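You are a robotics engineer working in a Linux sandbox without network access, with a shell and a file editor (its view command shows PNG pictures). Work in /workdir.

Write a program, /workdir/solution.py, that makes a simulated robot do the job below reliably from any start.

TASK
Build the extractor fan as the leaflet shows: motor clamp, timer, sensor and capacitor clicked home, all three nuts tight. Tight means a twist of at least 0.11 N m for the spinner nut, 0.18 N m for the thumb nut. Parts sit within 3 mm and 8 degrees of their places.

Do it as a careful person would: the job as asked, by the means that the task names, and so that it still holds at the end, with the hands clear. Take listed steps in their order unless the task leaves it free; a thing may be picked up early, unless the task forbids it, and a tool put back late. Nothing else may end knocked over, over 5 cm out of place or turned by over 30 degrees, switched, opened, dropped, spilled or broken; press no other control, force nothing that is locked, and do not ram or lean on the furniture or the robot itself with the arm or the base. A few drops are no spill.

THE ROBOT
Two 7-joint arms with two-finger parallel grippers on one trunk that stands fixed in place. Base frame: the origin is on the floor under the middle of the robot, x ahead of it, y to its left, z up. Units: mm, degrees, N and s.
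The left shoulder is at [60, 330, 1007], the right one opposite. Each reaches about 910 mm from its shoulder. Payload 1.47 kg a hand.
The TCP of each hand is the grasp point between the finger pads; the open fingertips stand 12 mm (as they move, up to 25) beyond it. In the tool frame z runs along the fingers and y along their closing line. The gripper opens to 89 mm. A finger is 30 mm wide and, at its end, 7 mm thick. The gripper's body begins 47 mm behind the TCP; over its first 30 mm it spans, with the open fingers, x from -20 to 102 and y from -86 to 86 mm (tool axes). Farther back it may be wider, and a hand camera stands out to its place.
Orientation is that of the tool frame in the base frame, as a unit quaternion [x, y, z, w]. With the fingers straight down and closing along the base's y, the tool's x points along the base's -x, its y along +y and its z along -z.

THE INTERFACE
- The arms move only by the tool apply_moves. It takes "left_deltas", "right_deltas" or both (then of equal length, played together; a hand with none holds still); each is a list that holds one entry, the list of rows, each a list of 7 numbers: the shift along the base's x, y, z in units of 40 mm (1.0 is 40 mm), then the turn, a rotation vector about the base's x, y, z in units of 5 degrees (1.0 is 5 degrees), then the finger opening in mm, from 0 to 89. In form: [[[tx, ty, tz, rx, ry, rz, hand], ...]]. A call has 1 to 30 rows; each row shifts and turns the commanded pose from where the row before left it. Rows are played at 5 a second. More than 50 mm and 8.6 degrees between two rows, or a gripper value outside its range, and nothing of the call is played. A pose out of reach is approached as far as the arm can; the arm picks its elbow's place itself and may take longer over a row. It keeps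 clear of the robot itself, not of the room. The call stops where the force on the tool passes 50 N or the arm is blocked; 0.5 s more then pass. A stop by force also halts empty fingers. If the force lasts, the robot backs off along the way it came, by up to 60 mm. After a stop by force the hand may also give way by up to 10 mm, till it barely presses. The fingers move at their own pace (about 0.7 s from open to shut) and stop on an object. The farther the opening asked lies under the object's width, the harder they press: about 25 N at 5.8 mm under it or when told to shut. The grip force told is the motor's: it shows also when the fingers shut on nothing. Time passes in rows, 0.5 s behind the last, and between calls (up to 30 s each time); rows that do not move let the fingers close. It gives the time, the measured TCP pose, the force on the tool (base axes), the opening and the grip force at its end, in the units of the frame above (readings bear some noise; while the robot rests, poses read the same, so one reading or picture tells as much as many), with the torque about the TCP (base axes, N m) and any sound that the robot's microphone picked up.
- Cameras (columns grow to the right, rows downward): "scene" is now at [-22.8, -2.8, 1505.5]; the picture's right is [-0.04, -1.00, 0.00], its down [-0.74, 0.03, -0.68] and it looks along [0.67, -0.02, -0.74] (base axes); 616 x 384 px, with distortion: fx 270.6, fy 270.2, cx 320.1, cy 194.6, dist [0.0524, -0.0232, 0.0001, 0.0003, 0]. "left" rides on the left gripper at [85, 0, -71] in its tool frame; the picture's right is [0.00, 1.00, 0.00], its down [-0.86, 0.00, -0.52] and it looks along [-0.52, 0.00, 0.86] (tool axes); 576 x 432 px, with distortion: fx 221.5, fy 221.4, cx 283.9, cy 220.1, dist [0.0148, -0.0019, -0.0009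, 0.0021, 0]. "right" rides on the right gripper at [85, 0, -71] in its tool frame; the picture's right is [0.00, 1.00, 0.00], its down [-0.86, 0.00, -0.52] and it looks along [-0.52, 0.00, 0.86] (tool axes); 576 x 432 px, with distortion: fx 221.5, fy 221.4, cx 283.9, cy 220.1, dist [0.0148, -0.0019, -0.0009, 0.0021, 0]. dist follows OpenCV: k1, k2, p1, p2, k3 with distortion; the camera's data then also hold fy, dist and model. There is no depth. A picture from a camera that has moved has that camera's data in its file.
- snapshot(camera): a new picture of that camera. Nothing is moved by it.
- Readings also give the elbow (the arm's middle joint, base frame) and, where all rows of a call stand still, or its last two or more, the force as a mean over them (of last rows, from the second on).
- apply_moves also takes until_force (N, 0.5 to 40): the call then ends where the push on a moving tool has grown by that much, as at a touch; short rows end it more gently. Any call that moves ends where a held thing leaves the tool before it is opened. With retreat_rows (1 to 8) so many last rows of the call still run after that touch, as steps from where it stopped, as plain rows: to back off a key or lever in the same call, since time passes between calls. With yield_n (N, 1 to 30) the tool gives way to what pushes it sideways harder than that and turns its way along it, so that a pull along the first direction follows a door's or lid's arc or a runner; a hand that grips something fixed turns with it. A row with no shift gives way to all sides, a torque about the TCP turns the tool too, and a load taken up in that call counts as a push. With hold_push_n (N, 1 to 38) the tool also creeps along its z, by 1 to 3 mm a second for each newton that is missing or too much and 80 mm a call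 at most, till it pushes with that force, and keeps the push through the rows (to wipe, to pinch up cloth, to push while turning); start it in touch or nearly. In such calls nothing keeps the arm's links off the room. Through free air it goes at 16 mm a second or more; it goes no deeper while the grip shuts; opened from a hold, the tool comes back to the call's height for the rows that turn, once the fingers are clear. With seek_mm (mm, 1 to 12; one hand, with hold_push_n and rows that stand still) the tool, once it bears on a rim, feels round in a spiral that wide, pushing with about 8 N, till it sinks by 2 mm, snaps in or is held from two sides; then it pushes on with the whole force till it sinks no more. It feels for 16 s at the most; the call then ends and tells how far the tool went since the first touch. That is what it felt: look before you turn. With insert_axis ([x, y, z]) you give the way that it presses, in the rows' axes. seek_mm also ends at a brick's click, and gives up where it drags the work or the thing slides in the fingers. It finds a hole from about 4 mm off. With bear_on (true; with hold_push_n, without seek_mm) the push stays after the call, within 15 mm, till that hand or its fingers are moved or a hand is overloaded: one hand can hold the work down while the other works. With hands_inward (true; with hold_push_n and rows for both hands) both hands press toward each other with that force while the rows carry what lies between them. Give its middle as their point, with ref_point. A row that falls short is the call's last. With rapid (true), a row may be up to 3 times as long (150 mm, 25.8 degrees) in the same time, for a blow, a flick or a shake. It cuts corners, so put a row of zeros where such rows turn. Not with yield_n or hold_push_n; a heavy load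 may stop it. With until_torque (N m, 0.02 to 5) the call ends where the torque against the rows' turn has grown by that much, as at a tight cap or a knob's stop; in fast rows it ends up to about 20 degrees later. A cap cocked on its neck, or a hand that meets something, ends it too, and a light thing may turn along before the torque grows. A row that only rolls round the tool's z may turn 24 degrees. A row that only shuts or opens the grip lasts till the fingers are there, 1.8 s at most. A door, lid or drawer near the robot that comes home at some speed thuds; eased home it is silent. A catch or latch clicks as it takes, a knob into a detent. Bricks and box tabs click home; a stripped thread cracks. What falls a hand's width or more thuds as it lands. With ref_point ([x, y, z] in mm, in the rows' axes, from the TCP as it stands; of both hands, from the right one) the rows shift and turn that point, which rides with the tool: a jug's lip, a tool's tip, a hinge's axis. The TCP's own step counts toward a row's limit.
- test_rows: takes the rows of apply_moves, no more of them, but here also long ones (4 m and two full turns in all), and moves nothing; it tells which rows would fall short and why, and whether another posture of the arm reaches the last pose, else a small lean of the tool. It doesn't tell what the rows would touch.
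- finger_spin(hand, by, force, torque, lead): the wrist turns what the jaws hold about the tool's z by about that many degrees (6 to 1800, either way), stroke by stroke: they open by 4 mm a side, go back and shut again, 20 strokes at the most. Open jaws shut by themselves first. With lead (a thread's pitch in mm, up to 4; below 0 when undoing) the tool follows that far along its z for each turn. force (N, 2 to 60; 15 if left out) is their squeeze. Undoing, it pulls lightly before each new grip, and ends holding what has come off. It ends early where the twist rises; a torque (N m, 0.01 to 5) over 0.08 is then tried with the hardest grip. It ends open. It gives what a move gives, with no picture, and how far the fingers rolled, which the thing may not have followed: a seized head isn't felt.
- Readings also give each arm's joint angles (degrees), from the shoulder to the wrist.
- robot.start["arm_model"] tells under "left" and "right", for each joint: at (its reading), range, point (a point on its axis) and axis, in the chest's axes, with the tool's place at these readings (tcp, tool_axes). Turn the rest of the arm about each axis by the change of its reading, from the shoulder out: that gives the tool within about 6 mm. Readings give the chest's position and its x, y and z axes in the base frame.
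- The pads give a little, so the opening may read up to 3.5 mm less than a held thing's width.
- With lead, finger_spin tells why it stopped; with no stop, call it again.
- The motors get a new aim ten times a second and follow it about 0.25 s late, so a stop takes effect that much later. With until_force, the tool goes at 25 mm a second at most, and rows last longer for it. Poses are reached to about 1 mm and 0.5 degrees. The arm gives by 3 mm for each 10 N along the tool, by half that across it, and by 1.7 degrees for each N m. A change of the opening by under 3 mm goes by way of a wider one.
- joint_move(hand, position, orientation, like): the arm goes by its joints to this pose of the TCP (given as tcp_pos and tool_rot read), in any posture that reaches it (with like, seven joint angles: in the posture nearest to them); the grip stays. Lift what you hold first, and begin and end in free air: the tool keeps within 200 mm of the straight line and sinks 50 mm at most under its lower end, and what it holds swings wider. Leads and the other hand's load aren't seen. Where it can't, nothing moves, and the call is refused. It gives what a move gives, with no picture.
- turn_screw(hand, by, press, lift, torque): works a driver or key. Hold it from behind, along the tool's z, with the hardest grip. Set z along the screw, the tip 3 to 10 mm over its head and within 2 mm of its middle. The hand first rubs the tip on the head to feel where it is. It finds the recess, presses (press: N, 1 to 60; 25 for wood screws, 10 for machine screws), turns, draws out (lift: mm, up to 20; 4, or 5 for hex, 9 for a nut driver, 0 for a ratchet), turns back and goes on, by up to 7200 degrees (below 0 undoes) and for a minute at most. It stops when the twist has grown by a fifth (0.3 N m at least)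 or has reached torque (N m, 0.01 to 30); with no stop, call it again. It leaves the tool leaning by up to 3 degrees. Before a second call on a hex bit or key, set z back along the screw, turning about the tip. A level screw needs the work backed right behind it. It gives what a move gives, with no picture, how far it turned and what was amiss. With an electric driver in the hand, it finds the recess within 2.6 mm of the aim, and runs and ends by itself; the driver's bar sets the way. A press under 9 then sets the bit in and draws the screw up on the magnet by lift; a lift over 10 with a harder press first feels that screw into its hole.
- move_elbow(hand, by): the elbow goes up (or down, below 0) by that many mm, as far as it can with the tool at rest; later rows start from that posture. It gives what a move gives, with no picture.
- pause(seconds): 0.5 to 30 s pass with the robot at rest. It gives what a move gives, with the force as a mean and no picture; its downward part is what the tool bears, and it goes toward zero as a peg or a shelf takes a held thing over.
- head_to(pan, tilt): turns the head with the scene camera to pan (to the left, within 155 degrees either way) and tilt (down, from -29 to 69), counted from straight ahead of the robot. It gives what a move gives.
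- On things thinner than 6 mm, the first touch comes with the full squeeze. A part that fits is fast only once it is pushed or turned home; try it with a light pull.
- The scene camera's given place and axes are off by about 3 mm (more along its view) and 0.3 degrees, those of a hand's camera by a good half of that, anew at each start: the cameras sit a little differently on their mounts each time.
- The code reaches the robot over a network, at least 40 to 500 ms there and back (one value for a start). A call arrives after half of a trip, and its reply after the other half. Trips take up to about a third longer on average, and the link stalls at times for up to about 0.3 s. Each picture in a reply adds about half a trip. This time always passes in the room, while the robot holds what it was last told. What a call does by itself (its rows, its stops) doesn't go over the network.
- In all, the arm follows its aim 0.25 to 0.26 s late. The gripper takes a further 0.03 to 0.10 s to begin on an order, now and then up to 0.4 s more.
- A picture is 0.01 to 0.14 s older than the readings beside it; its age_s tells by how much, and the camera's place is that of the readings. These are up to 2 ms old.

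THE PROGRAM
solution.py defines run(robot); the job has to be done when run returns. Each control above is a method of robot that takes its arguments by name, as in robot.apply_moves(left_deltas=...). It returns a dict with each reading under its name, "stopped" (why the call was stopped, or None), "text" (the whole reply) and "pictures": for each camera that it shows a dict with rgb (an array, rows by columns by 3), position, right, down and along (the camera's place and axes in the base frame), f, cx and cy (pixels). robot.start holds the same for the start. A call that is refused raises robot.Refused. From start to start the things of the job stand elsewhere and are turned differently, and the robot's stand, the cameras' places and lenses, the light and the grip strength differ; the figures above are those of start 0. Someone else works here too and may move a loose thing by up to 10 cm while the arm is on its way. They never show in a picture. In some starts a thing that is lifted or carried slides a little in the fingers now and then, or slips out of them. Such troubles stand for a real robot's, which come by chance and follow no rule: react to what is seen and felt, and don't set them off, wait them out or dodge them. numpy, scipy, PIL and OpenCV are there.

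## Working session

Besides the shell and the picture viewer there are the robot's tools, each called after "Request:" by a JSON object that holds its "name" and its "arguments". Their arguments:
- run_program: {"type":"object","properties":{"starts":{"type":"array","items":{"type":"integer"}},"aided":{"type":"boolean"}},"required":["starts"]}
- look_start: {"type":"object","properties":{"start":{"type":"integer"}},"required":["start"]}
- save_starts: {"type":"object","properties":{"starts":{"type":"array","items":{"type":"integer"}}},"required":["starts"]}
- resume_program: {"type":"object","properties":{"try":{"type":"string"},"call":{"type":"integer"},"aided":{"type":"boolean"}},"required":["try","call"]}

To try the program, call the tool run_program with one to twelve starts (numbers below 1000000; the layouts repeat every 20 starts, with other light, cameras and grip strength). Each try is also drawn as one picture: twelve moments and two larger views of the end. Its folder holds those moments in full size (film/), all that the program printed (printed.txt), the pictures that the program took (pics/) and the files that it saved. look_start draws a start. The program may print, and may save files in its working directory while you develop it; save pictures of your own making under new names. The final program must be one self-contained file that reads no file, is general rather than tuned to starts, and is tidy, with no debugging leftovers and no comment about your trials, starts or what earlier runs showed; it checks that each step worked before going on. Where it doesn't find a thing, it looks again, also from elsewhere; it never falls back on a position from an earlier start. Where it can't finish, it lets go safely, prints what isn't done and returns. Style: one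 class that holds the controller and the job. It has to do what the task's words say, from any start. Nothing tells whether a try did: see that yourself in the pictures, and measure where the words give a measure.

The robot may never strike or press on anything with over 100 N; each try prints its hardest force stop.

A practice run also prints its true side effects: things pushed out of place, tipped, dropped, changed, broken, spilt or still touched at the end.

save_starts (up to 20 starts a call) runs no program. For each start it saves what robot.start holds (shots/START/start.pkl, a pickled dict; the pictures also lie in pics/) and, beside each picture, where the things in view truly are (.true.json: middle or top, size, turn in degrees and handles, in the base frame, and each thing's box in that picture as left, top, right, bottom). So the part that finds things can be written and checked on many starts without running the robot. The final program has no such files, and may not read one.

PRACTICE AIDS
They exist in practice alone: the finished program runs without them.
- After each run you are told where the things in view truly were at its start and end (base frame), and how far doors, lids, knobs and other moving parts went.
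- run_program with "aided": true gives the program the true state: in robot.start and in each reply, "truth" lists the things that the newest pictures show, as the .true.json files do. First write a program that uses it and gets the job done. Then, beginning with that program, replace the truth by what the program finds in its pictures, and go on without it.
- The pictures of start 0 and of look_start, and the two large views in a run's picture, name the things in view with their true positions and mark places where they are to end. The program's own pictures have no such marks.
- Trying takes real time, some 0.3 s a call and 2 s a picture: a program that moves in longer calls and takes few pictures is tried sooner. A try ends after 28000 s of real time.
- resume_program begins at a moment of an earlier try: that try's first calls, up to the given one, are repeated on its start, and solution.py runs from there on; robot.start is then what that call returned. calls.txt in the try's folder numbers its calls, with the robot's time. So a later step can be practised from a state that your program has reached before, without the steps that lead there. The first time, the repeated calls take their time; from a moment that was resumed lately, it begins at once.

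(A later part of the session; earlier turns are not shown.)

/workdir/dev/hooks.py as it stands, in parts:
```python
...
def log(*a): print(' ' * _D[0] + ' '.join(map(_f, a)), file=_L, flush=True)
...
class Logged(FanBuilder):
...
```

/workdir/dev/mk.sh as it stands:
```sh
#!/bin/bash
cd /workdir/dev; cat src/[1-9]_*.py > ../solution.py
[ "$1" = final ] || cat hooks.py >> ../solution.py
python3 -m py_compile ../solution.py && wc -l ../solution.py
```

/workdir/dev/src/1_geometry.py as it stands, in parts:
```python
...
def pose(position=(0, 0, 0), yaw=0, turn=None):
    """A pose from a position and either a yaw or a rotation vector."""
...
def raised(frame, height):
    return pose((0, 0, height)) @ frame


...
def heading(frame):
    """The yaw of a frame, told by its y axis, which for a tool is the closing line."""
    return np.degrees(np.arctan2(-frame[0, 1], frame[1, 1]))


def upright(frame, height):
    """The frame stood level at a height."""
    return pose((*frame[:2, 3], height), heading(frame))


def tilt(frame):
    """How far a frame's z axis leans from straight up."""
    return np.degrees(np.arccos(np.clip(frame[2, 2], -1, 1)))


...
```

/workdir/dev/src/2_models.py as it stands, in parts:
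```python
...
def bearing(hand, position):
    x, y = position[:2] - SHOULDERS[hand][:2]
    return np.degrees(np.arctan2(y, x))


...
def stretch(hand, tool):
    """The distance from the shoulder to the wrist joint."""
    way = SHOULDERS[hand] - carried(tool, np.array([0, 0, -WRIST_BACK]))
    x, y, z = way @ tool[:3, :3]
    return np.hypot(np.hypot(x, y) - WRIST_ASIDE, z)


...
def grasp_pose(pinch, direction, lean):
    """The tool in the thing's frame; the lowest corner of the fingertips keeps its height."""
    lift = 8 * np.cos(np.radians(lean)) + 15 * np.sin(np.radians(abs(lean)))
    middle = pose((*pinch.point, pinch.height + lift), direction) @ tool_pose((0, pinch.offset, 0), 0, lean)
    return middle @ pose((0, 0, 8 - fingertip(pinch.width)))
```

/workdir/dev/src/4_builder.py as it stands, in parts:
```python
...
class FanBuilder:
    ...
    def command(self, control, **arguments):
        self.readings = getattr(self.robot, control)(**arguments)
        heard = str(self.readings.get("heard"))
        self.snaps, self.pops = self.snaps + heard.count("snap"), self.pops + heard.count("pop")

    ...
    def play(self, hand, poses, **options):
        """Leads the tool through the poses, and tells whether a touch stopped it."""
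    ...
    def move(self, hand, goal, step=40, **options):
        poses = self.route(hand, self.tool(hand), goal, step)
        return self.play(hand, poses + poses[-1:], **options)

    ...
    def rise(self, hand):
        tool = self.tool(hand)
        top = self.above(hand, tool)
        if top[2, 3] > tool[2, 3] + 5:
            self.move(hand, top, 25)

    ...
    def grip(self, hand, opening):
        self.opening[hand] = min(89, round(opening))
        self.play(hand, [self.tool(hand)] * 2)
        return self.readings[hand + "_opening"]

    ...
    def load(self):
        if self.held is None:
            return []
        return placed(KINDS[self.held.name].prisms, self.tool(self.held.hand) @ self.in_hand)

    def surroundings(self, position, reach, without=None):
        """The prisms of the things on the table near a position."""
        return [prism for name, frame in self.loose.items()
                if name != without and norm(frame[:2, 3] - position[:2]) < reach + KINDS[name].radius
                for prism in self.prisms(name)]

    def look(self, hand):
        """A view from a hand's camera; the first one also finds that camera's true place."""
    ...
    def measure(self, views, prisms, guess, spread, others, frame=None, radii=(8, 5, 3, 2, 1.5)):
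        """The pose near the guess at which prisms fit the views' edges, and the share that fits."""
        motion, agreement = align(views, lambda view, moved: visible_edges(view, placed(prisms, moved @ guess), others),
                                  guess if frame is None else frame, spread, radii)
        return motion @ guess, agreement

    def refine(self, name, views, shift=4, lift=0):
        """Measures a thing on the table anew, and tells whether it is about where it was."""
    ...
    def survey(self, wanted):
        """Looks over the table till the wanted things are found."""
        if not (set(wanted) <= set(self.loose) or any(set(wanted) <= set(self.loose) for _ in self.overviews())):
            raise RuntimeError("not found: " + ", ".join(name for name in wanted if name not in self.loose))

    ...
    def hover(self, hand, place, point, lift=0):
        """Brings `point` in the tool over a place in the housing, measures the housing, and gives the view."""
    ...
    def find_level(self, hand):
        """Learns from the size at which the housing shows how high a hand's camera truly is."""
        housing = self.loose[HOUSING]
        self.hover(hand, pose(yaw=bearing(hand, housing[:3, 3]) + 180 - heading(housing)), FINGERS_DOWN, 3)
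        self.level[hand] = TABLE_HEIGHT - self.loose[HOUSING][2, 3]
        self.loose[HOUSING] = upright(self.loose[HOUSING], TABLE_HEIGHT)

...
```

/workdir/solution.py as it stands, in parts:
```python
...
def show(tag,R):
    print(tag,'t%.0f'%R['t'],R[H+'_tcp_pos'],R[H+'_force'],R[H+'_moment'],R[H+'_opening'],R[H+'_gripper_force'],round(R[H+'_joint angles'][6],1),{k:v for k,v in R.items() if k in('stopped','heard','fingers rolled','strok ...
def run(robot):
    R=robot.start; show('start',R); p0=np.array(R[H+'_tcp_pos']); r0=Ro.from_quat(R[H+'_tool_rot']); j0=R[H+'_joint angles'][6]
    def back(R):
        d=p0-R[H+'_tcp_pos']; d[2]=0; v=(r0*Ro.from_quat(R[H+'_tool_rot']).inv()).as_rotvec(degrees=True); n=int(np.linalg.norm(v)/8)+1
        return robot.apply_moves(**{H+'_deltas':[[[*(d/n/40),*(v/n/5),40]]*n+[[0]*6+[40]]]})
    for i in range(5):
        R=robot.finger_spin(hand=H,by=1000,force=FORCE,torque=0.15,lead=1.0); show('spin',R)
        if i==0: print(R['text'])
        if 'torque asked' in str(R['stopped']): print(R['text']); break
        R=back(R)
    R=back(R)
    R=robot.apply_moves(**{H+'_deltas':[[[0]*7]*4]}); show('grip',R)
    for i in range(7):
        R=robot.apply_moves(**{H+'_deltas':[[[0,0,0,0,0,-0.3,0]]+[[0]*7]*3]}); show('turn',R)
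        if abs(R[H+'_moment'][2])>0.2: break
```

Request:
{"name": "resume_program", "arguments": {"try": "022_start100", "call": 177}}

```text
start 100: the program ran to its end; ended at 389 s after 19 calls; force stops 0; side effects: none; picture: runs/023_start100/film.png
truly, at the start (base frame, mm): fan housing middle [685.0, -146.0, 787.0], turned -92.0 degrees; fan motor middle [564.0, 22.0, 770.0], turned 174.0 degrees; impeller middle [749.0, 49.0, 751.0], turned 121.0 degrees; duct ring middle [731.0, 285.0, 775.0], turned -156.0 degrees; fan grille middle [811.0, -381.0, 751.0], turned 92.0 degrees; motor clamp middle [602.0, 184.0, 753.0], turned 175.0 degrees; timer module middle [644.0, -434.0, 758.0], turned 10.0 degrees; humidity sensor middle [539.0, -197.0, 758.0], turned 43.0 degrees; capacitor middle [779.0, -529.0, 760.0], turned 155.0 degrees; spinner nut middle [730.0, 139.0, 748.0], turned 78.0 degrees; thumb nut middle [594.0, -308.0, 748.0], turned -153.0 degrees; thumb nut middle [694.0, -335.0, 748.0], turned 65.0 degrees
truly, at the end (base frame, mm): fan housing middle [680.0, -145.0, 787.0], turned -91.0 degrees; fan motor middle [681.0, -111.0, 776.0], turned 179.0 degrees; impeller middle [681.0, -111.0, 785.0], turned 92.0 degrees; duct ring middle [731.0, 285.0, 775.0], turned -156.0 degrees; fan grille middle [811.0, -381.0, 751.0], turned 92.0 degrees; motor clamp middle [681.0, -111.0, 759.0], turned 90.0 degrees; timer module middle [726.0, -219.0, 764.0], turned -91.0 degrees; humidity sensor middle [634.0, -218.0, 765.0], turned 90.0 degrees; spinner nut middle [681.0, -111.0, 810.0], turned 60.0 degrees; thumb nut middle [594.0, -308.0, 748.0], turned -153.0 degrees; thumb nut middle [694.0, -335.0, 748.0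], turned 65.0 degrees; fan leaflet middle [1013.0, -185.0, 873.0], turned -88.0 degrees
start t354 [680.8, -110.0, 843.4] [-0.3, -0.8, 0.4] [-0.02, -0.02, 0.04] 39.3 0.2 3.8 {}
spin t356 [680.8, -110.0, 843.4] [-1.1, -0.3, 0.9] [0.0, 0.02, 0.02] 0.1 22.7 3.8 {'stopped': 'the jaws are shut, and hold nothing'}
t: 356.4
left_tcp_pos: [399.1, 680.1, 1021.7]
left_tool_rot: [0.925, 0.38, 0.003, -0.003]
left_force: [-0.3, 0.3, 1.6]
left_mean force: [-0.12, -0.1, -0.08]
left_moment: [0.02, -0.01, 0.0]
left_opening: 88.8
left_gripper_force: 0.1
left_joint angles: [-14.7, 1.6, -31.6, 106.3, 0.7, 71.9, -1.7]
left_elbow: [107.0, 371.3, 1299.8]
right_tcp_pos: [680.8, -110.0, 843.4]
right_tool_rot: [0.985, 0.174, -0.002, 0.005]
right_force: [-1.1, -0.3, 0.9]
right_mean force: [0.0, -0.15, 0.11]
right_moment: [0.0, 0.02, 0.02]
right_opening: 0.1
right_gripper_force: 22.7
right_joint angles: [13.1, 45.2, 9.9, 72.3, -8.4, 63.5, 3.8]
right_elbow: [294.9, -263.7, 1177.0]
chest position: [-0.1, -0.1, 1007.1]
chest axes: [[1.0, 0.0, 0.0], [0.0, 1.0, 0.0], [0.0, 0.0, 1.0]]
head pan, tilt: [-0.1, 46.9]
fingers rolled: 0.0
strokes: 0
stopped: the jaws are shut, and hold nothing
spin t361 [680.8, -110.0, 843.4] [-0.4, -0.2, 0.4] [0.03, 0.03, 0.01] 0.0 22.4 3.8 {'stopped': 'the jaws are shut, and hold nothing'}
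spin t365 [680.8, -110.0, 843.4] [-0.1, 0.4, -0.2] [0.01, -0.02, 0.02] 0.3 22.8 3.8 {'stopped': 'the jaws are shut, and hold nothing'}
spin t369 [680.8, -110.0, 843.4] [1.0, 0.0, 0.6] [0.03, 0.03, 0.02] 0.0 23.2 3.8 {'stopped': 'the jaws are shut, and hold nothing'}
spin t373 [680.8, -110.0, 843.4] [0.7, -0.1, -0.5] [0.04, -0.02, -0.01] 0.0 22.3 3.8 {'stopped': 'the jaws are shut, and hold nothing'}
grip t378 [680.8, -110.0, 843.4] [-0.4, 0.0, 0.6] [-0.01, 0.02, -0.03] 0.1 22.6 3.8 {}
turn t379 [680.6, -109.2, 844.3] [0.2, -0.5, -0.2] [0.01, -0.02, -0.01] 0.1 23.1 5.3 {}
turn t381 [680.8, -110.0, 844.3] [-0.4, 0.4, -0.6] [0.0, -0.02, 0.01] 0.1 22.5 6.6 {}
turn t383 [681.7, -110.1, 844.4] [-0.1, 0.1, 0.5] [0.06, 0.01, 0.03] 0.1 22.6 8.2 {}
turn t384 [680.9, -110.3, 844.4] [-0.1, -0.1, -0.5] [-0.02, 0.01, 0.01] 0.1 22.2 9.2 {}
turn t386 [680.9, -110.4, 844.3] [-0.5, 0.0, -1.1] [0.02, 0.0, 0.0] 0.1 22.1 10.9 {}
turn t387 [680.9, -110.3, 844.3] [-0.2, 0.8, 0.3] [0.01, -0.06, -0.01] 0.1 22.5 12.2 {}
turn t389 [680.9, -110.0, 844.4] [0.4, 0.0, -0.3] [0.0, -0.02, 0.04] 0.1 23.1 13.6 {}
```

```bash
cd /workdir; python3 - <<'E'
s=open('solution.py').read()
s=s.replace("R=robot.start; show('start',R);","R=robot.apply_moves(**{H+'_deltas':[[[0,0,-3.5/40,0,0,0,40]]*4+[[0]*6+[40]]]}); show('start',R);")
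s=s.replace("        if i==0: print(R['text'])\n","").replace("print(R['text']); break","break")
open('solution.py','w').write(s)
E
```

```text
(no output)
```

Request:
{"name": "resume_program", "arguments": {"try": "022_start100", "call": 177}}

```text
start 100: the program ran to its end; ended at 509 s after 13 calls; force stops 0; side effects: extractor spinner is still touched; picture: runs/024_start100/film.png
truly, at the start (base frame, mm): fan housing middle [685.0, -146.0, 787.0], turned -92.0 degrees; fan motor middle [564.0, 22.0, 770.0], turned 174.0 degrees; impeller middle [749.0, 49.0, 751.0], turned 121.0 degrees; duct ring middle [731.0, 285.0, 775.0], turned -156.0 degrees; fan grille middle [811.0, -381.0, 751.0], turned 92.0 degrees; motor clamp middle [602.0, 184.0, 753.0], turned 175.0 degrees; timer module middle [644.0, -434.0, 758.0], turned 10.0 degrees; humidity sensor middle [539.0, -197.0, 758.0], turned 43.0 degrees; capacitor middle [779.0, -529.0, 760.0], turned 155.0 degrees; spinner nut middle [730.0, 139.0, 748.0], turned 78.0 degrees; thumb nut middle [594.0, -308.0, 748.0], turned -153.0 degrees; thumb nut middle [694.0, -335.0, 748.0], turned 65.0 degrees
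truly, at the end (base frame, mm): fan housing middle [680.0, -145.0, 787.0], turned -91.0 degrees; impeller middle [680.0, -110.0, 785.0], turned 90.0 degrees; duct ring middle [731.0, 285.0, 775.0], turned -156.0 degrees; fan grille middle [811.0, -381.0, 751.0], turned 92.0 degrees; motor clamp middle [680.0, -111.0, 759.0], turned 89.0 degrees; timer module middle [725.0, -219.0, 764.0], turned -91.0 degrees; humidity sensor middle [633.0, -218.0, 765.0], turned 90.0 degrees; spinner nut middle [680.0, -110.0, 804.0], turned 42.0 degrees; thumb nut middle [594.0, -308.0, 748.0], turned -153.0 degrees; thumb nut middle [694.0, -335.0, 748.0], turned 65.0 degrees; fan leaflet middle [1013.0, -185.0, 873.0], turned -88.0 degrees
start t356 [680.9, -109.6, 829.4] [-1.1, -0.3, 0.9] [0.0, -0.02, 0.02] 39.3 0.0 4.0 {}
spin t373 [680.0, -110.3, 829.1] [0.2, -0.7, -0.3] [0.04, 0.01, 0.01] 25.7 27.7 160.1 {'stopped': 'it has come off its thread and is still held', 'heard': 'pop', 'fingers rolled': 350.0, 'strokes': 3}
spin t437 [680.9, -109.0, 828.0] [-0.2, 0.6, 0.2] [0.01, 0.02, -0.01] 38.9 0.0 95.3 {'fingers rolled': 1000.0, 'strokes': 7}
spin t497 [680.2, -110.2, 827.4] [0.6, -0.4, 1.1] [0.02, -0.01, 0.03] 39.4 0.1 44.0 {'stopped': 'the twist at the wrist rose to the torque asked for', 'fingers rolled': 816.0, 'strokes': 7}
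grip t501 [681.5, -109.2, 827.3] [1.2, -1.1, 0.0] [0.02, 0.0, -0.01] 26.1 27.8 2.8 {}
turn t502 [681.2, -109.1, 827.2] [0.0, 0.5, 0.0] [0.07, 0.01, -0.02] 26.1 27.8 3.8 {}
turn t504 [681.6, -109.5, 827.2] [1.4, -1.0, 0.2] [0.0, -0.04, 0.12] 26.1 27.6 5.2 {}
turn t506 [680.8, -109.5, 827.5] [2.5, -1.4, -0.5] [0.0, -0.09, 0.13] 26.1 27.8 6.5 {}
turn t507 [680.9, -109.5, 827.5] [0.1, -1.0, 0.0] [-0.01, 0.0, 0.18] 26.1 28.0 7.6 {}
turn t509 [681.0, -109.6, 827.4] [1.1, 0.1, -0.3] [-0.05, 0.0, 0.21] 26.1 28.2 9.0 {}
```

```bash
cd /workdir; cat > solution.py <<'E'
import numpy as np
from scipy.spatial.transform import Rotation as Ro
H='right'
def show(tag,R):
    print(tag,'t%.0f'%R['t'],R[H+'_tcp_pos'],R.get(H+'_mean force',R[H+'_force']),R[H+'_moment'],R[H+'_opening'],R[H+'_gripper_force'],round(R[H+'_joint angles'][6],1),{k:v for k,v in R.items() if k in('stopped','heard','fingers rolled','strokes') and v})
def run(robot):
    def mv(rows,**k): return robot.apply_moves(**{H+'_deltas':[rows]},**k)
    R=mv([[0,0,-3.5/40,0,0,0,40]]*4+[[0]*6+[40]]); show('start',R)
    R=mv([[0]*7]*5); show('grip',R)
    for i in range(8):
        R=mv([[0,0,0,0,0,-4.5,0]]+[[0]*7]*3); show('roll',R)
    for i in range(14):
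        R=mv([[0.6/40,0,0,0,0,0,0]]+[[0]*7]*3); show('push',R)
        if R.get('heard'): break
E
```

```text
(no output)
```

Request:
{"name": "resume_program", "arguments": {"try": "022_start100", "call": 177}}

```text
start 100: the program ran to its end; ended at 383 s after 18 calls; force stops 0; side effects: extractor spinner is still touched; picture: runs/025_start100/film.png
truly, at the start (base frame, mm): fan housing middle [685.0, -146.0, 787.0], turned -92.0 degrees; fan motor middle [564.0, 22.0, 770.0], turned 174.0 degrees; impeller middle [749.0, 49.0, 751.0], turned 121.0 degrees; duct ring middle [731.0, 285.0, 775.0], turned -156.0 degrees; fan grille middle [811.0, -381.0, 751.0], turned 92.0 degrees; motor clamp middle [602.0, 184.0, 753.0], turned 175.0 degrees; timer module middle [644.0, -434.0, 758.0], turned 10.0 degrees; humidity sensor middle [539.0, -197.0, 758.0], turned 43.0 degrees; capacitor middle [779.0, -529.0, 760.0], turned 155.0 degrees; spinner nut middle [730.0, 139.0, 748.0], turned 78.0 degrees; thumb nut middle [594.0, -308.0, 748.0], turned -153.0 degrees; thumb nut middle [694.0, -335.0, 748.0], turned 65.0 degrees
truly, at the end (base frame, mm): fan housing middle [682.0, -143.0, 787.0], turned -91.0 degrees; impeller middle [684.0, -108.0, 786.0], turned 91.0 degrees; duct ring middle [731.0, 285.0, 775.0], turned -156.0 degrees; fan grille middle [811.0, -381.0, 751.0], turned 92.0 degrees; motor clamp middle [682.0, -109.0, 760.0], turned 89.0 degrees; timer module middle [726.0, -218.0, 764.0], turned -92.0 degrees; humidity sensor middle [634.0, -216.0, 765.0], turned 89.0 degrees; spinner nut middle [684.0, -109.0, 810.0], turned -119.0 degrees; fan leaflet middle [1013.0, -185.0, 873.0], turned -88.0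 degrees
start t356 [680.9, -109.6, 829.4] [-1.1, -0.3, 0.9] [0.0, -0.02, 0.02] 39.3 0.0 4.0 {}
grip t358 [681.3, -109.9, 830.0] [0.86, -1.09, 0.63] [-0.04, -0.04, -0.04] 25.4 28.4 4.0 {}
roll t359 [681.1, -109.7, 829.9] [0.68, -1.95, 0.84] [-0.05, -0.02, 0.0] 25.4 27.7 24.7 {}
roll t361 [681.3, -110.1, 829.7] [-0.63, -1.14, 2.21] [0.0, -0.01, -0.01] 25.4 28.1 45.2 {}
roll t362 [681.0, -110.3, 829.7] [0.22, -0.75, 1.7] [-0.01, 0.01, -0.01] 25.4 28.1 65.9 {}
roll t364 [681.0, -109.9, 829.7] [0.28, -1.59, 1.09] [-0.09, -0.03, 0.02] 25.4 27.7 86.6 {}
roll t366 [680.9, -110.1, 829.6] [0.18, -1.37, 0.43] [0.01, -0.07, 0.02] 25.4 27.7 107.1 {}
roll t367 [680.9, -110.0, 829.6] [-0.72, -2.16, 0.32] [-0.11, 0.02, 0.0] 25.4 27.7 128.1 {}
roll t369 [680.9, -110.0, 829.5] [-0.47, -2.12, 0.19] [-0.11, -0.04, -0.03] 25.4 28.2 148.7 {}
roll t370 [681.1, -110.0, 829.5] [-0.52, -2.5, 0.42] [-0.17, -0.01, -0.02] 25.4 28.1 169.6 {}
push t372 [680.9, -110.0, 829.5] [-0.27, -2.5, 0.3] [-0.15, -0.03, 0.03] 25.4 27.8 169.5 {}
push t374 [681.4, -110.1, 829.6] [-1.33, -2.43, 0.41] [-0.14, 0.0, 0.02] 25.4 27.6 169.4 {}
push t375 [681.4, -110.1, 829.6] [-1.36, -2.01, 0.3] [-0.09, 0.01, 0.01] 25.4 28.0 169.4 {}
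push t377 [681.7, -110.0, 829.4] [-2.25, -2.62, 0.88] [-0.07, 0.04, 0.02] 25.4 27.6 169.4 {}
push t378 [682.0, -109.9, 829.4] [-3.87, -2.58, 1.64] [-0.09, 0.1, -0.01] 25.4 27.7 169.4 {}
push t380 [682.5, -109.8, 829.6] [-4.01, -2.39, 1.6] [-0.09, 0.06, 0.0] 25.4 27.7 169.4 {}
push t381 [682.6, -109.6, 829.6] [-4.3, -2.53, 1.95] [-0.06, 0.07, -0.03] 25.4 28.4 169.5 {}
push t383 [684.4, -108.9, 829.8] [-3.41, -1.98, 1.84] [-0.05, 0.15, -0.03] 25.4 28.1 169.5 {'heard': 'pop'}
```

```bash
cd /workdir; cat > solution.py <<'E'
import numpy as np
from scipy.spatial.transform import Rotation as Ro
H='right'
def show(tag,R):
    z=Ro.from_quat(R[H+'_tool_rot']).as_matrix()[:2,2]
    print(tag,'t%.0f'%R['t'],R[H+'_tcp_pos'],np.degrees(z).round(1),R.get(H+'_mean force',R[H+'_force']),R[H+'_moment'],R[H+'_opening'],R[H+'_gripper_force'],round(R[H+'_joint angles'][6],1),{k:v for k,v in R.items() if k in('stopped','heard','fingers rolled','strokes') and v})
def run(robot):
    def mv(rows,**k): return robot.apply_moves(**{H+'_deltas':[rows]},**k)
    def roll(R,a,n,o):
        z=Ro.from_quat(R[H+'_tool_rot']).as_matrix()[:,2]
        return [[0,0,0,*(z*a/5),o]]*n
    R=mv([[1.2/160,0,-3.5/40,0,0,0,40]]*4+[[0]*6+[34]]); show('start',R)
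    R=mv(roll(R,-23,6,34)); show('back',R)
    for i in range(4):
        R=mv([[0]*6+[23]]*4,yield_n=1); show('grip',R)
        for k in range(2):
            R=mv(roll(R,23,6,23),yield_n=1); show('roll',R)
        R=mv([[0]*6+[34]]+roll(R,-23,12,34)); show('back',R)
E
```

```text
(no output)
```

Request:
{"name": "resume_program", "arguments": {"try": "022_start100", "call": 177}}

```text
start 100: the program ran to its end; ended at 397 s after 18 calls; force stops 0; side effects: none; picture: runs/026_start100/film.png
truly, at the start (base frame, mm): fan housing middle [685.0, -146.0, 787.0], turned -92.0 degrees; fan motor middle [564.0, 22.0, 770.0], turned 174.0 degrees; impeller middle [749.0, 49.0, 751.0], turned 121.0 degrees; duct ring middle [731.0, 285.0, 775.0], turned -156.0 degrees; fan grille middle [811.0, -381.0, 751.0], turned 92.0 degrees; motor clamp middle [602.0, 184.0, 753.0], turned 175.0 degrees; timer module middle [644.0, -434.0, 758.0], turned 10.0 degrees; humidity sensor middle [539.0, -197.0, 758.0], turned 43.0 degrees; capacitor middle [779.0, -529.0, 760.0], turned 155.0 degrees; spinner nut middle [730.0, 139.0, 748.0], turned 78.0 degrees; thumb nut middle [594.0, -308.0, 748.0], turned -153.0 degrees; thumb nut middle [694.0, -335.0, 748.0], turned 65.0 degrees
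truly, at the end (base frame, mm): fan housing middle [681.0, -145.0, 787.0], turned -91.0 degrees; impeller middle [681.0, -111.0, 785.0], turned 91.0 degrees; duct ring middle [731.0, 285.0, 775.0], turned -156.0 degrees; fan grille middle [811.0, -381.0, 751.0], turned 92.0 degrees; motor clamp middle [681.0, -110.0, 760.0], turned 89.0 degrees; timer module middle [726.0, -219.0, 764.0], turned -91.0 degrees; humidity sensor middle [634.0, -218.0, 765.0], turned 90.0 degrees; capacitor middle [784.0, -527.0, 760.0], turned 154.0 degrees; spinner nut middle [681.0, -110.0, 807.0], turned 43.0 degrees; thumb nut middle [594.0, -308.0, 748.0], turned -153.0 degrees; thumb nut middle [694.0, -335.0, 748.0], turned 65.0 degrees; fan leaflet middle [1013.0, -185.0, 873.0], turned -88.0 degrees
start t356 [682.3, -109.6, 829.5] [-0.1 -0.6] [-1.1, -0.3, 0.9] [0.0, -0.02, 0.02] 33.6 0.1 3.9 {}
back t358 [682.6, -109.7, 829.3] [-0.4 -0.4] [0.4, -0.2, -0.2] [-0.02, -0.01, 0.03] 33.6 0.0 -124.6 {}
grip t360 [682.1, -110.6, 830.1] [-0.2 -0.3] [0.18, -1.07, 0.22] [0.03, -0.03, 0.03] 25.5 7.6 -124.4 {'heard': 'pop'}
roll t362 [681.6, -110.8, 829.9] [-0.4  0.3] [-0.6, 0.1, 0.2] [0.0, 0.0, -0.01] 25.5 7.5 2.8 {}
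roll t364 [682.0, -110.9, 830.1] [-0.8  0.5] [0.9, -0.3, -0.1] [0.0, -0.04, 0.01] 25.5 7.2 130.0 {}
back t368 [681.4, -109.9, 831.2] [-0.4  0.2] [0.3, -0.3, 0.5] [-0.01, -0.01, -0.02] 34.7 0.0 -125.5 {}
grip t370 [681.6, -110.5, 831.0] [-0.5  0.2] [-0.4, -0.33, 0.28] [-0.02, 0.02, 0.04] 25.2 4.4 -125.3 {}
roll t372 [681.1, -110.7, 830.7] [-0.3  0.3] [-0.7, -0.7, -0.1] [-0.01, 0.03, 0.06] 25.2 5.1 2.2 {}
roll t374 [681.3, -110.5, 830.6] [0.1 0.3] [0.8, 0.6, -0.9] [0.02, 0.0, -0.02] 25.2 4.8 129.8 {}
back t378 [681.4, -111.0, 830.3] [0.2 0.5] [-0.1, -0.4, 0.0] [-0.02, 0.02, -0.01] 34.0 0.0 -125.7 {}
grip t379 [681.7, -111.0, 830.7] [0.3 0.5] [-0.18, -0.28, 0.01] [0.02, -0.03, 0.03] 25.4 6.7 -125.5 {}
roll t382 [681.2, -111.1, 830.2] [0.4 0.6] [-1.7, -1.1, 1.0] [0.02, 0.07, -0.01] 25.1 8.1 1.8 {}
roll t384 [681.2, -111.5, 830.1] [0.4 0.7] [-1.1, 0.9, -0.3] [-0.03, 0.06, 0.01] 25.1 6.8 128.7 {}
back t387 [681.7, -111.6, 830.3] [0.2 0.8] [0.1, -0.5, 0.6] [0.03, -0.02, 0.02] 34.0 0.0 -126.1 {}
grip t389 [682.2, -111.8, 830.4] [0.2 0.8] [0.41, 0.33, 0.27] [-0.02, -0.04, 0.02] 25.7 6.7 -125.9 {}
roll t391 [681.1, -111.8, 830.3] [0.1 0.9] [-0.2, 0.6, -0.9] [-0.05, -0.02, -0.01] 25.7 6.6 1.4 {}
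roll t393 [681.1, -111.9, 830.3] [0.3 1.3] [0.0, -0.6, -0.2] [0.05, -0.01, 0.02] 25.7 6.4 128.4 {}
back t397 [681.1, -111.6, 830.7] [0.  1.4] [-0.4, 0.9, -0.1] [-0.02, -0.02, -0.01] 34.2 0.0 -126.6 {}
```

```bash
cd /workdir/dev; python3 -c "
import pickle
s=pickle.load(open('../shots/0/start.pkl','rb'))
for j in s['arm_model']['right']['joints'] if 'joints' in s['arm_model']['right'] else s['arm_model']['right'].items(): print(j)
"; grep -h "bias" ../runs/022_start100/log.txt | sed -n '1,200p' | awk '{print $3,$5,$6,$7}' | sort | uniq -c | sort -k2 | awk 'NR%4==0' | head -20; cat src/3_vision.py | sed -n 1,175p
```

```text
('at', [82.15, -25.59, -50.35, 123.64, -20.22, 74.33, -139.58])
('range', [[-175.0, 175.0], [-116.0, 118.0], [-175.0, 175.0], [-3.0, 181.0], [-175.0, 175.0], [-95.0, 178.0], [-175.0, 175.0]])
('point', [[60.0, -330.0, 0.0], [60.0, -330.0, 0.0], [42.7, -455.4, 264.3], [86.9, -431.0, 278.7], [370.3, -224.8, 256.2], [370.3, -224.8, 256.2], [428.2, -175.6, 159.2]])
('axis', [[0.0, 0.0, 1.0], [-0.9906, 0.1365, 0.0], [-0.059, -0.4279, 0.9019], [-0.5373, 0.775, 0.3326], [0.7331, 0.6242, -0.2702], [-0.6483, 0.7614, -0.0002], [0.0001, -0.0001, -1.0]])
('slides', [False, False, False, False, False, False, False])
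('tcp', [428.2, -175.6, 9.4])
('tool_axes', [[-1.0, 0.0002, -0.0001], [0.0002, 1.0, -0.0001], [0.0001, -0.0001, -1.0]])
      1 left [-0.99, -0.2, 0.3]
      1 left [-1.08, -0.54, 0.57]
      1 left [-1.18, -0.09, 0.37]
      1 left [-1.26, -0.15, 0.48]
      1 left [-1.56, -0.32, 0.81]
      1 right [0.33, -0.66, 0.8]
      1 right [0.42, -0.74, 0.62]
      1 right [0.48, -0.57, 0.69]
      1 right [0.51, -0.54, 0.84]
      1 right [0.54, -0.61, 0.8]
      1 right [0.56, -0.61, 0.57]
      1 right [0.59, -0.66, 0.9]
      1 right [0.62, -0.46, 1.09]
      1 right [0.64, -0.67, 0.73]
      1 right [0.72, -0.57, 0.82]
      1 right [0.76, -0.53, 0.77]
      1 right [0.83, -0.65, 0.94]
      1 right [0.93, -0.68, 1.72]
# ---------------------------------------------------------------- pictures

CELL = 2.5
MAP_X, MAP_Y = np.arange(250, 1150, CELL), np.arange(-900, 900, CELL)


def camera_pose(picture):
    frame = pose(picture["position"])
    frame[:3, :3] = Rotation.from_matrix(np.c_[picture["right"], picture["down"], picture["along"]]).as_matrix()
    return frame


def pixels(view, points):
    """Where points show in a view; those far out of its field go off the picture."""
    local, lens = carried(inv(view.camera), points), view.lens
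    x, y = np.moveaxis(np.clip(local[..., :2] / np.maximum(local[..., 2:], 1), -2, 2), -1, 0)
    k1, k2, p1, p2, k3 = lens["dist"]
    r = x * x + y * y
    gain = 1 + np.polyval((k3, k2, k1, 0), np.minimum(r, 3))
    return np.stack([lens["f"] * (x * gain + 2 * p1 * x * y + p2 * (r + 2 * x * x)) + lens["cx"],
                     lens["fy"] * (y * gain + 2 * p2 * x * y + p1 * (r + 2 * y * y)) + lens["cy"]], -1)


def sampled(image, spots, method=cv2.INTER_LINEAR):
    """The image at a table of pixel positions, and zero off the picture."""
    return cv2.remap(image, spots.astype(np.float32), None, method)


def make_view(picture, camera, hands):
    """A picture ready for use; `hands` holds the pose and the blocks of each hand that may show."""
    image = cv2.GaussianBlur(picture["rgb"].astype(np.float32), (0, 0), 0.6)
    view = SimpleNamespace(lens=picture, camera=camera, eye=camera[:3, 3], image=image, map=None)
    clear = np.ones(image.shape[:2], np.uint8)
    for tool, blocks in hands:
        if norm(tool[:3, 3] - view.eye) < 130:
            clear[int(picture["cy"] + 0.7 * picture["fy"]):] = 0
        for low, high in blocks:
            points = carried(tool, np.array(list(product(*zip(low, high)))))
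            if carried(inv(camera), points)[:, 2].min() > 10:
                cv2.fillConvexPoly(clear, cv2.convexHull(pixels(view, points).round().astype(np.int32)), 0)
    view.clear = cv2.erode(clear, np.ones((7, 7), np.uint8), borderValue=0)
    return view


def tints(colours, table):
    """Colours as two hues and a brightness, all zero for the table's own colour."""
    ratio = np.log((colours + 4) / (table + 4))
    tint = np.stack([3 * (ratio[..., 0] - ratio[..., 1]), 3 * (ratio[..., 2] - ratio[..., 1]), ratio.mean(-1)], -1)
    return (tint / np.sqrt(1 + (tint * tint).sum(-1, keepdims=True) / 2)).astype(np.float32)


def map_points(height, rows=slice(None), columns=slice(None)):
    x, y = np.meshgrid(MAP_X[rows], MAP_Y[columns], indexing="ij")
    return np.stack([x, y, np.full_like(x, height)], -1)


def lay_on_table(view, height):
    """Gives the view its map: the tints that it shows on the table's plane, and where it sees it."""
    spots = pixels(view, map_points(height))
    blur = max(0.3, 0.4 * CELL * view.lens["f"] / (view.eye[2] - height))
    colours = sampled(cv2.GaussianBlur(view.image, (0, 0), blur), spots)
    view.seen = sampled(view.clear, spots, cv2.INTER_NEAREST) > 0
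    hue = tints(colours, TABLE)
    greenish = view.seen & (abs(hue[..., 0] + hue[..., 1]) < 0.55) & (norm(hue, axis=2) < 0.75)
    view.table = np.median(colours[greenish], 0) if greenish.sum() > 200 else TABLE
    view.map = tints(colours, view.table)
    view.bare = view.seen & (norm(view.map[..., :2], axis=2) < 0.25) & (abs(view.map[..., 2]) < 0.33)


def table_outline(views):
    """The map's cells that lie on the table top."""
    bare = np.any([view.bare for view in views], 0) & np.all([view.bare | ~view.seen for view in views], 0)
    top = cv2.morphologyEx(bare.astype(np.uint8), cv2.MORPH_OPEN, np.ones((15, 15)))
    if not top.any():
        raise RuntimeError("the table is not in sight")
    return cv2.fillConvexPoly(top, cv2.convexHull(cv2.findNonZero(top)), 1) > 0


def table_prism(cells, height):
    """A slab a little smaller than the table top."""
    hull = cv2.convexHull(cv2.findNonZero(cv2.erode(cells.astype(np.uint8), np.ones((13, 13)))), clockwise=True)
    columns, rows = cv2.approxPolyDP(hull, 2, True)[:, 0].T
    return Prism(tuple(TABLE), np.c_[MAP_X[rows], MAP_Y[columns]], height - 1, height)


def shadow_window(prisms, eye, height, margin):
    """The rows and columns of the map that prisms cover for an eye."""
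    points = np.vstack([corners(prism) for prism in prisms])
    share = (eye[2] - height) / np.maximum(eye[2] - points[:, 2:], 0.4 * (eye[2] - height))
    cells = (eye[:2] + (points[:, :2] - eye[:2]) * share - (MAP_X[0], MAP_Y[0])) / CELL
    low, high = (np.clip(ends, 0, (len(MAP_X), len(MAP_Y))).astype(int)
                 for ends in (cells.min(0) - margin, cells.max(0) + margin + 1))
    return slice(low[0], high[0]), slice(low[1], high[1])


def surfaces(prisms, eye, rays):
    """The colours that rays meet, and the light on them: sides get less than tops."""
    _, index, on_end = cast(prisms, eye, rays)
    colours = np.array([prism.colour for prism in prisms] + [TABLE])[index]
    return colours, np.where((index >= 0) & ~on_end, 0.7, 1)[:, None]


def drawn(prisms, eye, height, window):
    """The tints that prisms would give in a window of the map, and which cells they cover."""
    points = map_points(height, *window)
    colours = np.multiply(*surfaces(prisms, eye, points.reshape(-1, 3) - eye)).reshape(points.shape)
    return tints(cv2.GaussianBlur(colours, (0, 0), 0.7), TABLE), (colours != TABLE).any(2)


def covered(prisms, view, height):
    """The cells of the map that prisms cover in a view, with a border."""
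    cells, window = np.zeros(view.seen.shape, np.uint8), shadow_window(prisms, view.eye, height, 1)
    if cells[window].size:
        cells[window] = drawn(prisms, view.eye, height, window)[1]
    return cv2.dilate(cells, np.ones((5, 5))) > 0


def share_seen(prisms, view, usable, height):
    cells = covered(prisms, view, height)
    return (cells & usable).sum() / max(1, cells.sum())


def likeness(prisms, views, free, height, reach):
    """How like the maps the prisms look, from 0 to 1, when shifted by up to `reach` cells."""
    def slid(image, patch):
        return cv2.matchTemplate(image.astype(np.float32), patch.astype(np.float32), cv2.TM_CCORR)

    alike, total, full = np.zeros((2 * reach + 1,) * 2), 1e-6, 0
    border = 3 + int(np.ptp(corners(prisms[0]), axis=0).max() / 30)
    for view, usable in zip(views, free):
        window = rows, columns = shadow_window(prisms, view.eye, height, border + 1)
        if not usable[window].any():
            continue
        patch, body = drawn(prisms, view.eye, height, window)
        near = cv2.dilate(body.astype(np.uint8), np.ones((2 * border + 1,) * 2))
        around = rows.start - reach, rows.stop + reach, columns.start - reach, columns.stop + reach
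        seen = cut(usable, *around)
        shown, energy = cut(view.map, *around) * seen[..., None], (patch * patch).sum(2)
        weight = 1 / norm(view.eye - prisms[0].at[:3, 3])
        alike = alike + weight * 2 * slid(shown, patch)
        total = total + weight * (slid((shown * shown).sum(2), near) + slid(seen, energy))
        full = max(full, weight * 2 * energy.sum())
    return alike / np.maximum(total, 0.6 * full)


def cut(image, top, bottom, left, right):
    """A window of an image, filled with zeros where it lies beyond it."""
    window = np.zeros((bottom - top, right - left, *image.shape[2:]), image.dtype)
    inner = image[max(top, 0):bottom, max(left, 0):right]
    window[max(-top, 0):, max(-left, 0):][:inner.shape[0], :inner.shape[1]] = inner
    return window


def likely_places(kind, views, free, height, count):
    """The places where the maps have the most of a thing's main colours."""
    wanted = tints(0.85 * np.array([prism.colour for prism in kind.prisms[:2]]), TABLE)
    alike, seen = 0, 0.3
    for view, usable in zip(views, free):
        match = 2 * view.map @ wanted.T / ((view.map ** 2).sum(2, keepdims=True) + (wanted ** 2).sum(1))
        alike, seen = alike + np.maximum(match.max(2), 0) ** 2 * usable, seen + usable
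    size = min(kind.radius, 100) / CELL
    score, places = cv2.GaussianBlur(alike / seen, (0, 0), 0.6 * size), []
    for _ in range(count):
        row, column = np.unravel_index(score.argmax(), score.shape)
        places.append((MAP_X[row], MAP_Y[column], height))
        cv2.circle(score, (int(column), int(row)), int(size + 10), -1, -1)
    return places


def best_match(prisms, guesses, views, free, height, reach):
    """The best likeness, and its pose, near any of the guessed poses."""
    best = (-1, None)
    for guess in guesses:
        score = likeness(placed(prisms, guess), views, free, height, reach)
        row, column = np.unravel_index(score.argmax(), score.shape)
```

```bash
cd /workdir/dev; cat > exp5.py <<'E'


STROKE = 330
def _centre(self, hand, name, nut, grasp):
    kind = PARTS[name]
    for step in range(6):
        view, tool = self.look(hand), self.tool(hand)
        others = self.surroundings(nut[:3, 3], 100)
        found, agreement = self.measure([view], kind.prisms, nut, (1, 1, 0.3, 0, 0, 0), others, radii=(3, 2, 1.5))
        if agreement > 0.3:
            nut = upright(found, nut[2, 3])
        shift = (nut @ grasp - tool)[:3, 3]
        log('CENTRE', tool[:3, :3].T @ shift, nut, agreement, tilt(tool))
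        if abs(shift @ tool[:3, 1]) < 0.35 and norm(shift[:2]) < 0.9:
            break
        aim = pose(shift) @ tool
        self.play(hand, [raised(aim, 2), aim, aim])
    return nut
def _screw(self, name):
    kind, seat = PARTS[name], self.seat(name)
    width = kind.pinches[0].width
    hand = min(SHOULDERS, key=lambda hand: stretch(hand, seat @ grasp_pose(kind.pinches[0], 0, 0)))
    grasp = grasp_pose(kind.pinches[0], bearing(hand, seat[:3, 3]) + 180 + STROKE / 2 - heading(seat), 0)
    if hand not in self.level:
        self.find_level(hand)
    self.hover(hand, pose(kind.seat), inv(grasp))
    height = self.fitted.pop(name)[2, 3] - kind.seat[2]
    self.opening[hand] = round(width + 14)
    self.move(hand, raised(self.seat(name), height + 22) @ grasp, 15)
    self.refine(HOUSING, [self.look(hand)], 2)
    nut = raised(self.seat(name), height)
    self.move(hand, raised(nut, 9) @ grasp, 5, until_force=5)
    for stroke in range(10):
        self.move(hand, raised(nut, 3) @ grasp, 5)
        self.move(hand, nut @ grasp, 5)
        nut = _centre(self, hand, name, nut, grasp)
        self.opening[hand] = width - 2.5
        self.play(hand, [self.tool(hand)] * 3, yield_n=1)
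        before = self.tool(hand)
        row = [0, 0, 0, *map(float, before[:3, 2] * STROKE / 150), self.opening[hand]]
        self.command("apply_moves", **{hand + "_deltas": [[row] * 30]}, yield_n=1, until_torque=0.06)
        rolled = (heading(before) - heading(self.tool(hand)) + 10) % 360 - 10
        height -= rolled / 360
        nut = upright(nut, self.seat(name)[2, 3] + max(0, height))
        log('ROLLED', rolled, height, tilt(self.tool(hand)))
        if self.readings["stopped"]:
            break
        self.grip(hand, width + 10)
    self.command("finger_spin", hand=hand, by=60, force=15, torque=kind.torque, lead=1.0)
    self.fitted[name] = pose(kind.seat)
    # how tight is it
    self.move(hand, pose(nut[:3, 3], heading(self.tool(hand))) @ pose(yaw=-heading(grasp)) @ grasp, 5)
    self.grip(hand, 0); self.grip(hand, 0)
    for i in range(16):
        self.command("apply_moves", **{hand + "_deltas": [[[0, 0, 0, 0, 0, -0.3, 0]]]})
        m = []
        for k in range(5):
            self.command("pause", seconds=0.5); m.append(self.readings[hand + '_moment'][2])
        self.look(hand)
        print('yaw %.1f M %.3f' % (heading(self.tool(hand)), np.mean(m)), [t['yaw'] for t in self.robot.truth or () if 'spinner' in t['name']], self.readings.get('heard'))
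        if np.mean(m) > 0.2: break
    self.grip(hand, 40); self.rise(hand)
def _build(s):
    for n in list(PARTS)[:7]:
        s.fitted[n] = pose(PARTS[n].seat) @ pose((0, 0, PARTS[n].thread), 0); s.done.append(n)
    s.opening['right'] = 40
    s.move('right', raised(s.tool('right'), 60))
    s.survey([LEAFLET, HOUSING])
    _screw(s, 'spinner nut')
    print('pops', s.pops)
Logged.build = _build
E
./mk.sh; cat exp5.py >> ../solution.py
```

```text
1672 ../solution.py
```

Request:
{"name": "resume_program", "arguments": {"try": "022_start100", "call": 177, "aided": true}}

```text
start 100: the program ran to its end; ended at 665 s after 164 calls; force stops 0; side effects: none; picture: runs/027_start100/film.png
truly, at the start (base frame, mm): fan housing middle [685.0, -146.0, 787.0], turned -92.0 degrees; fan motor middle [564.0, 22.0, 770.0], turned 174.0 degrees; impeller middle [749.0, 49.0, 751.0], turned 121.0 degrees; duct ring middle [731.0, 285.0, 775.0], turned -156.0 degrees; fan grille middle [811.0, -381.0, 751.0], turned 92.0 degrees; motor clamp middle [602.0, 184.0, 753.0], turned 175.0 degrees; timer module middle [644.0, -434.0, 758.0], turned 10.0 degrees; humidity sensor middle [539.0, -197.0, 758.0], turned 43.0 degrees; capacitor middle [779.0, -529.0, 760.0], turned 155.0 degrees; spinner nut middle [730.0, 139.0, 748.0], turned 78.0 degrees; thumb nut middle [594.0, -308.0, 748.0], turned -153.0 degrees; thumb nut middle [694.0, -335.0, 748.0], turned 65.0 degrees
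truly, at the end (base frame, mm): fan housing middle [680.0, -146.0, 787.0], turned -91.0 degrees; impeller middle [680.0, -112.0, 785.0], turned 90.0 degrees; duct ring middle [731.0, 285.0, 775.0], turned -156.0 degrees; fan grille middle [811.0, -381.0, 751.0], turned 92.0 degrees; motor clamp middle [681.0, -112.0, 760.0], turned 90.0 degrees; timer module middle [725.0, -220.0, 764.0], turned -91.0 degrees; humidity sensor middle [633.0, -219.0, 765.0], turned 89.0 degrees; spinner nut middle [681.0, -112.0, 804.0], turned 32.0 degrees; thumb nut middle [594.0, -308.0, 748.0], turned -153.0 degrees; thumb nut middle [694.0, -335.0, 748.0], turned 65.0 degrees; fan leaflet middle [1013.0, -185.0, 873.0], turned -88.0 degrees
yaw 175.9 M 0.006 [45.0] None
yaw 174.4 M 0.010 [43.0] None
yaw 172.7 M 0.096 [42.0] None
yaw 171.3 M 0.122 [40.0] None
yaw 169.8 M 0.122 [39.0] None
yaw 168.2 M 0.122 [37.0] None
yaw 166.9 M 0.126 [36.0] None
yaw 165.3 M 0.136 [34.0] None
yaw 163.8 M 0.182 [33.0] None
yaw 162.5 M 0.204 [32.0] None
pops 1
```

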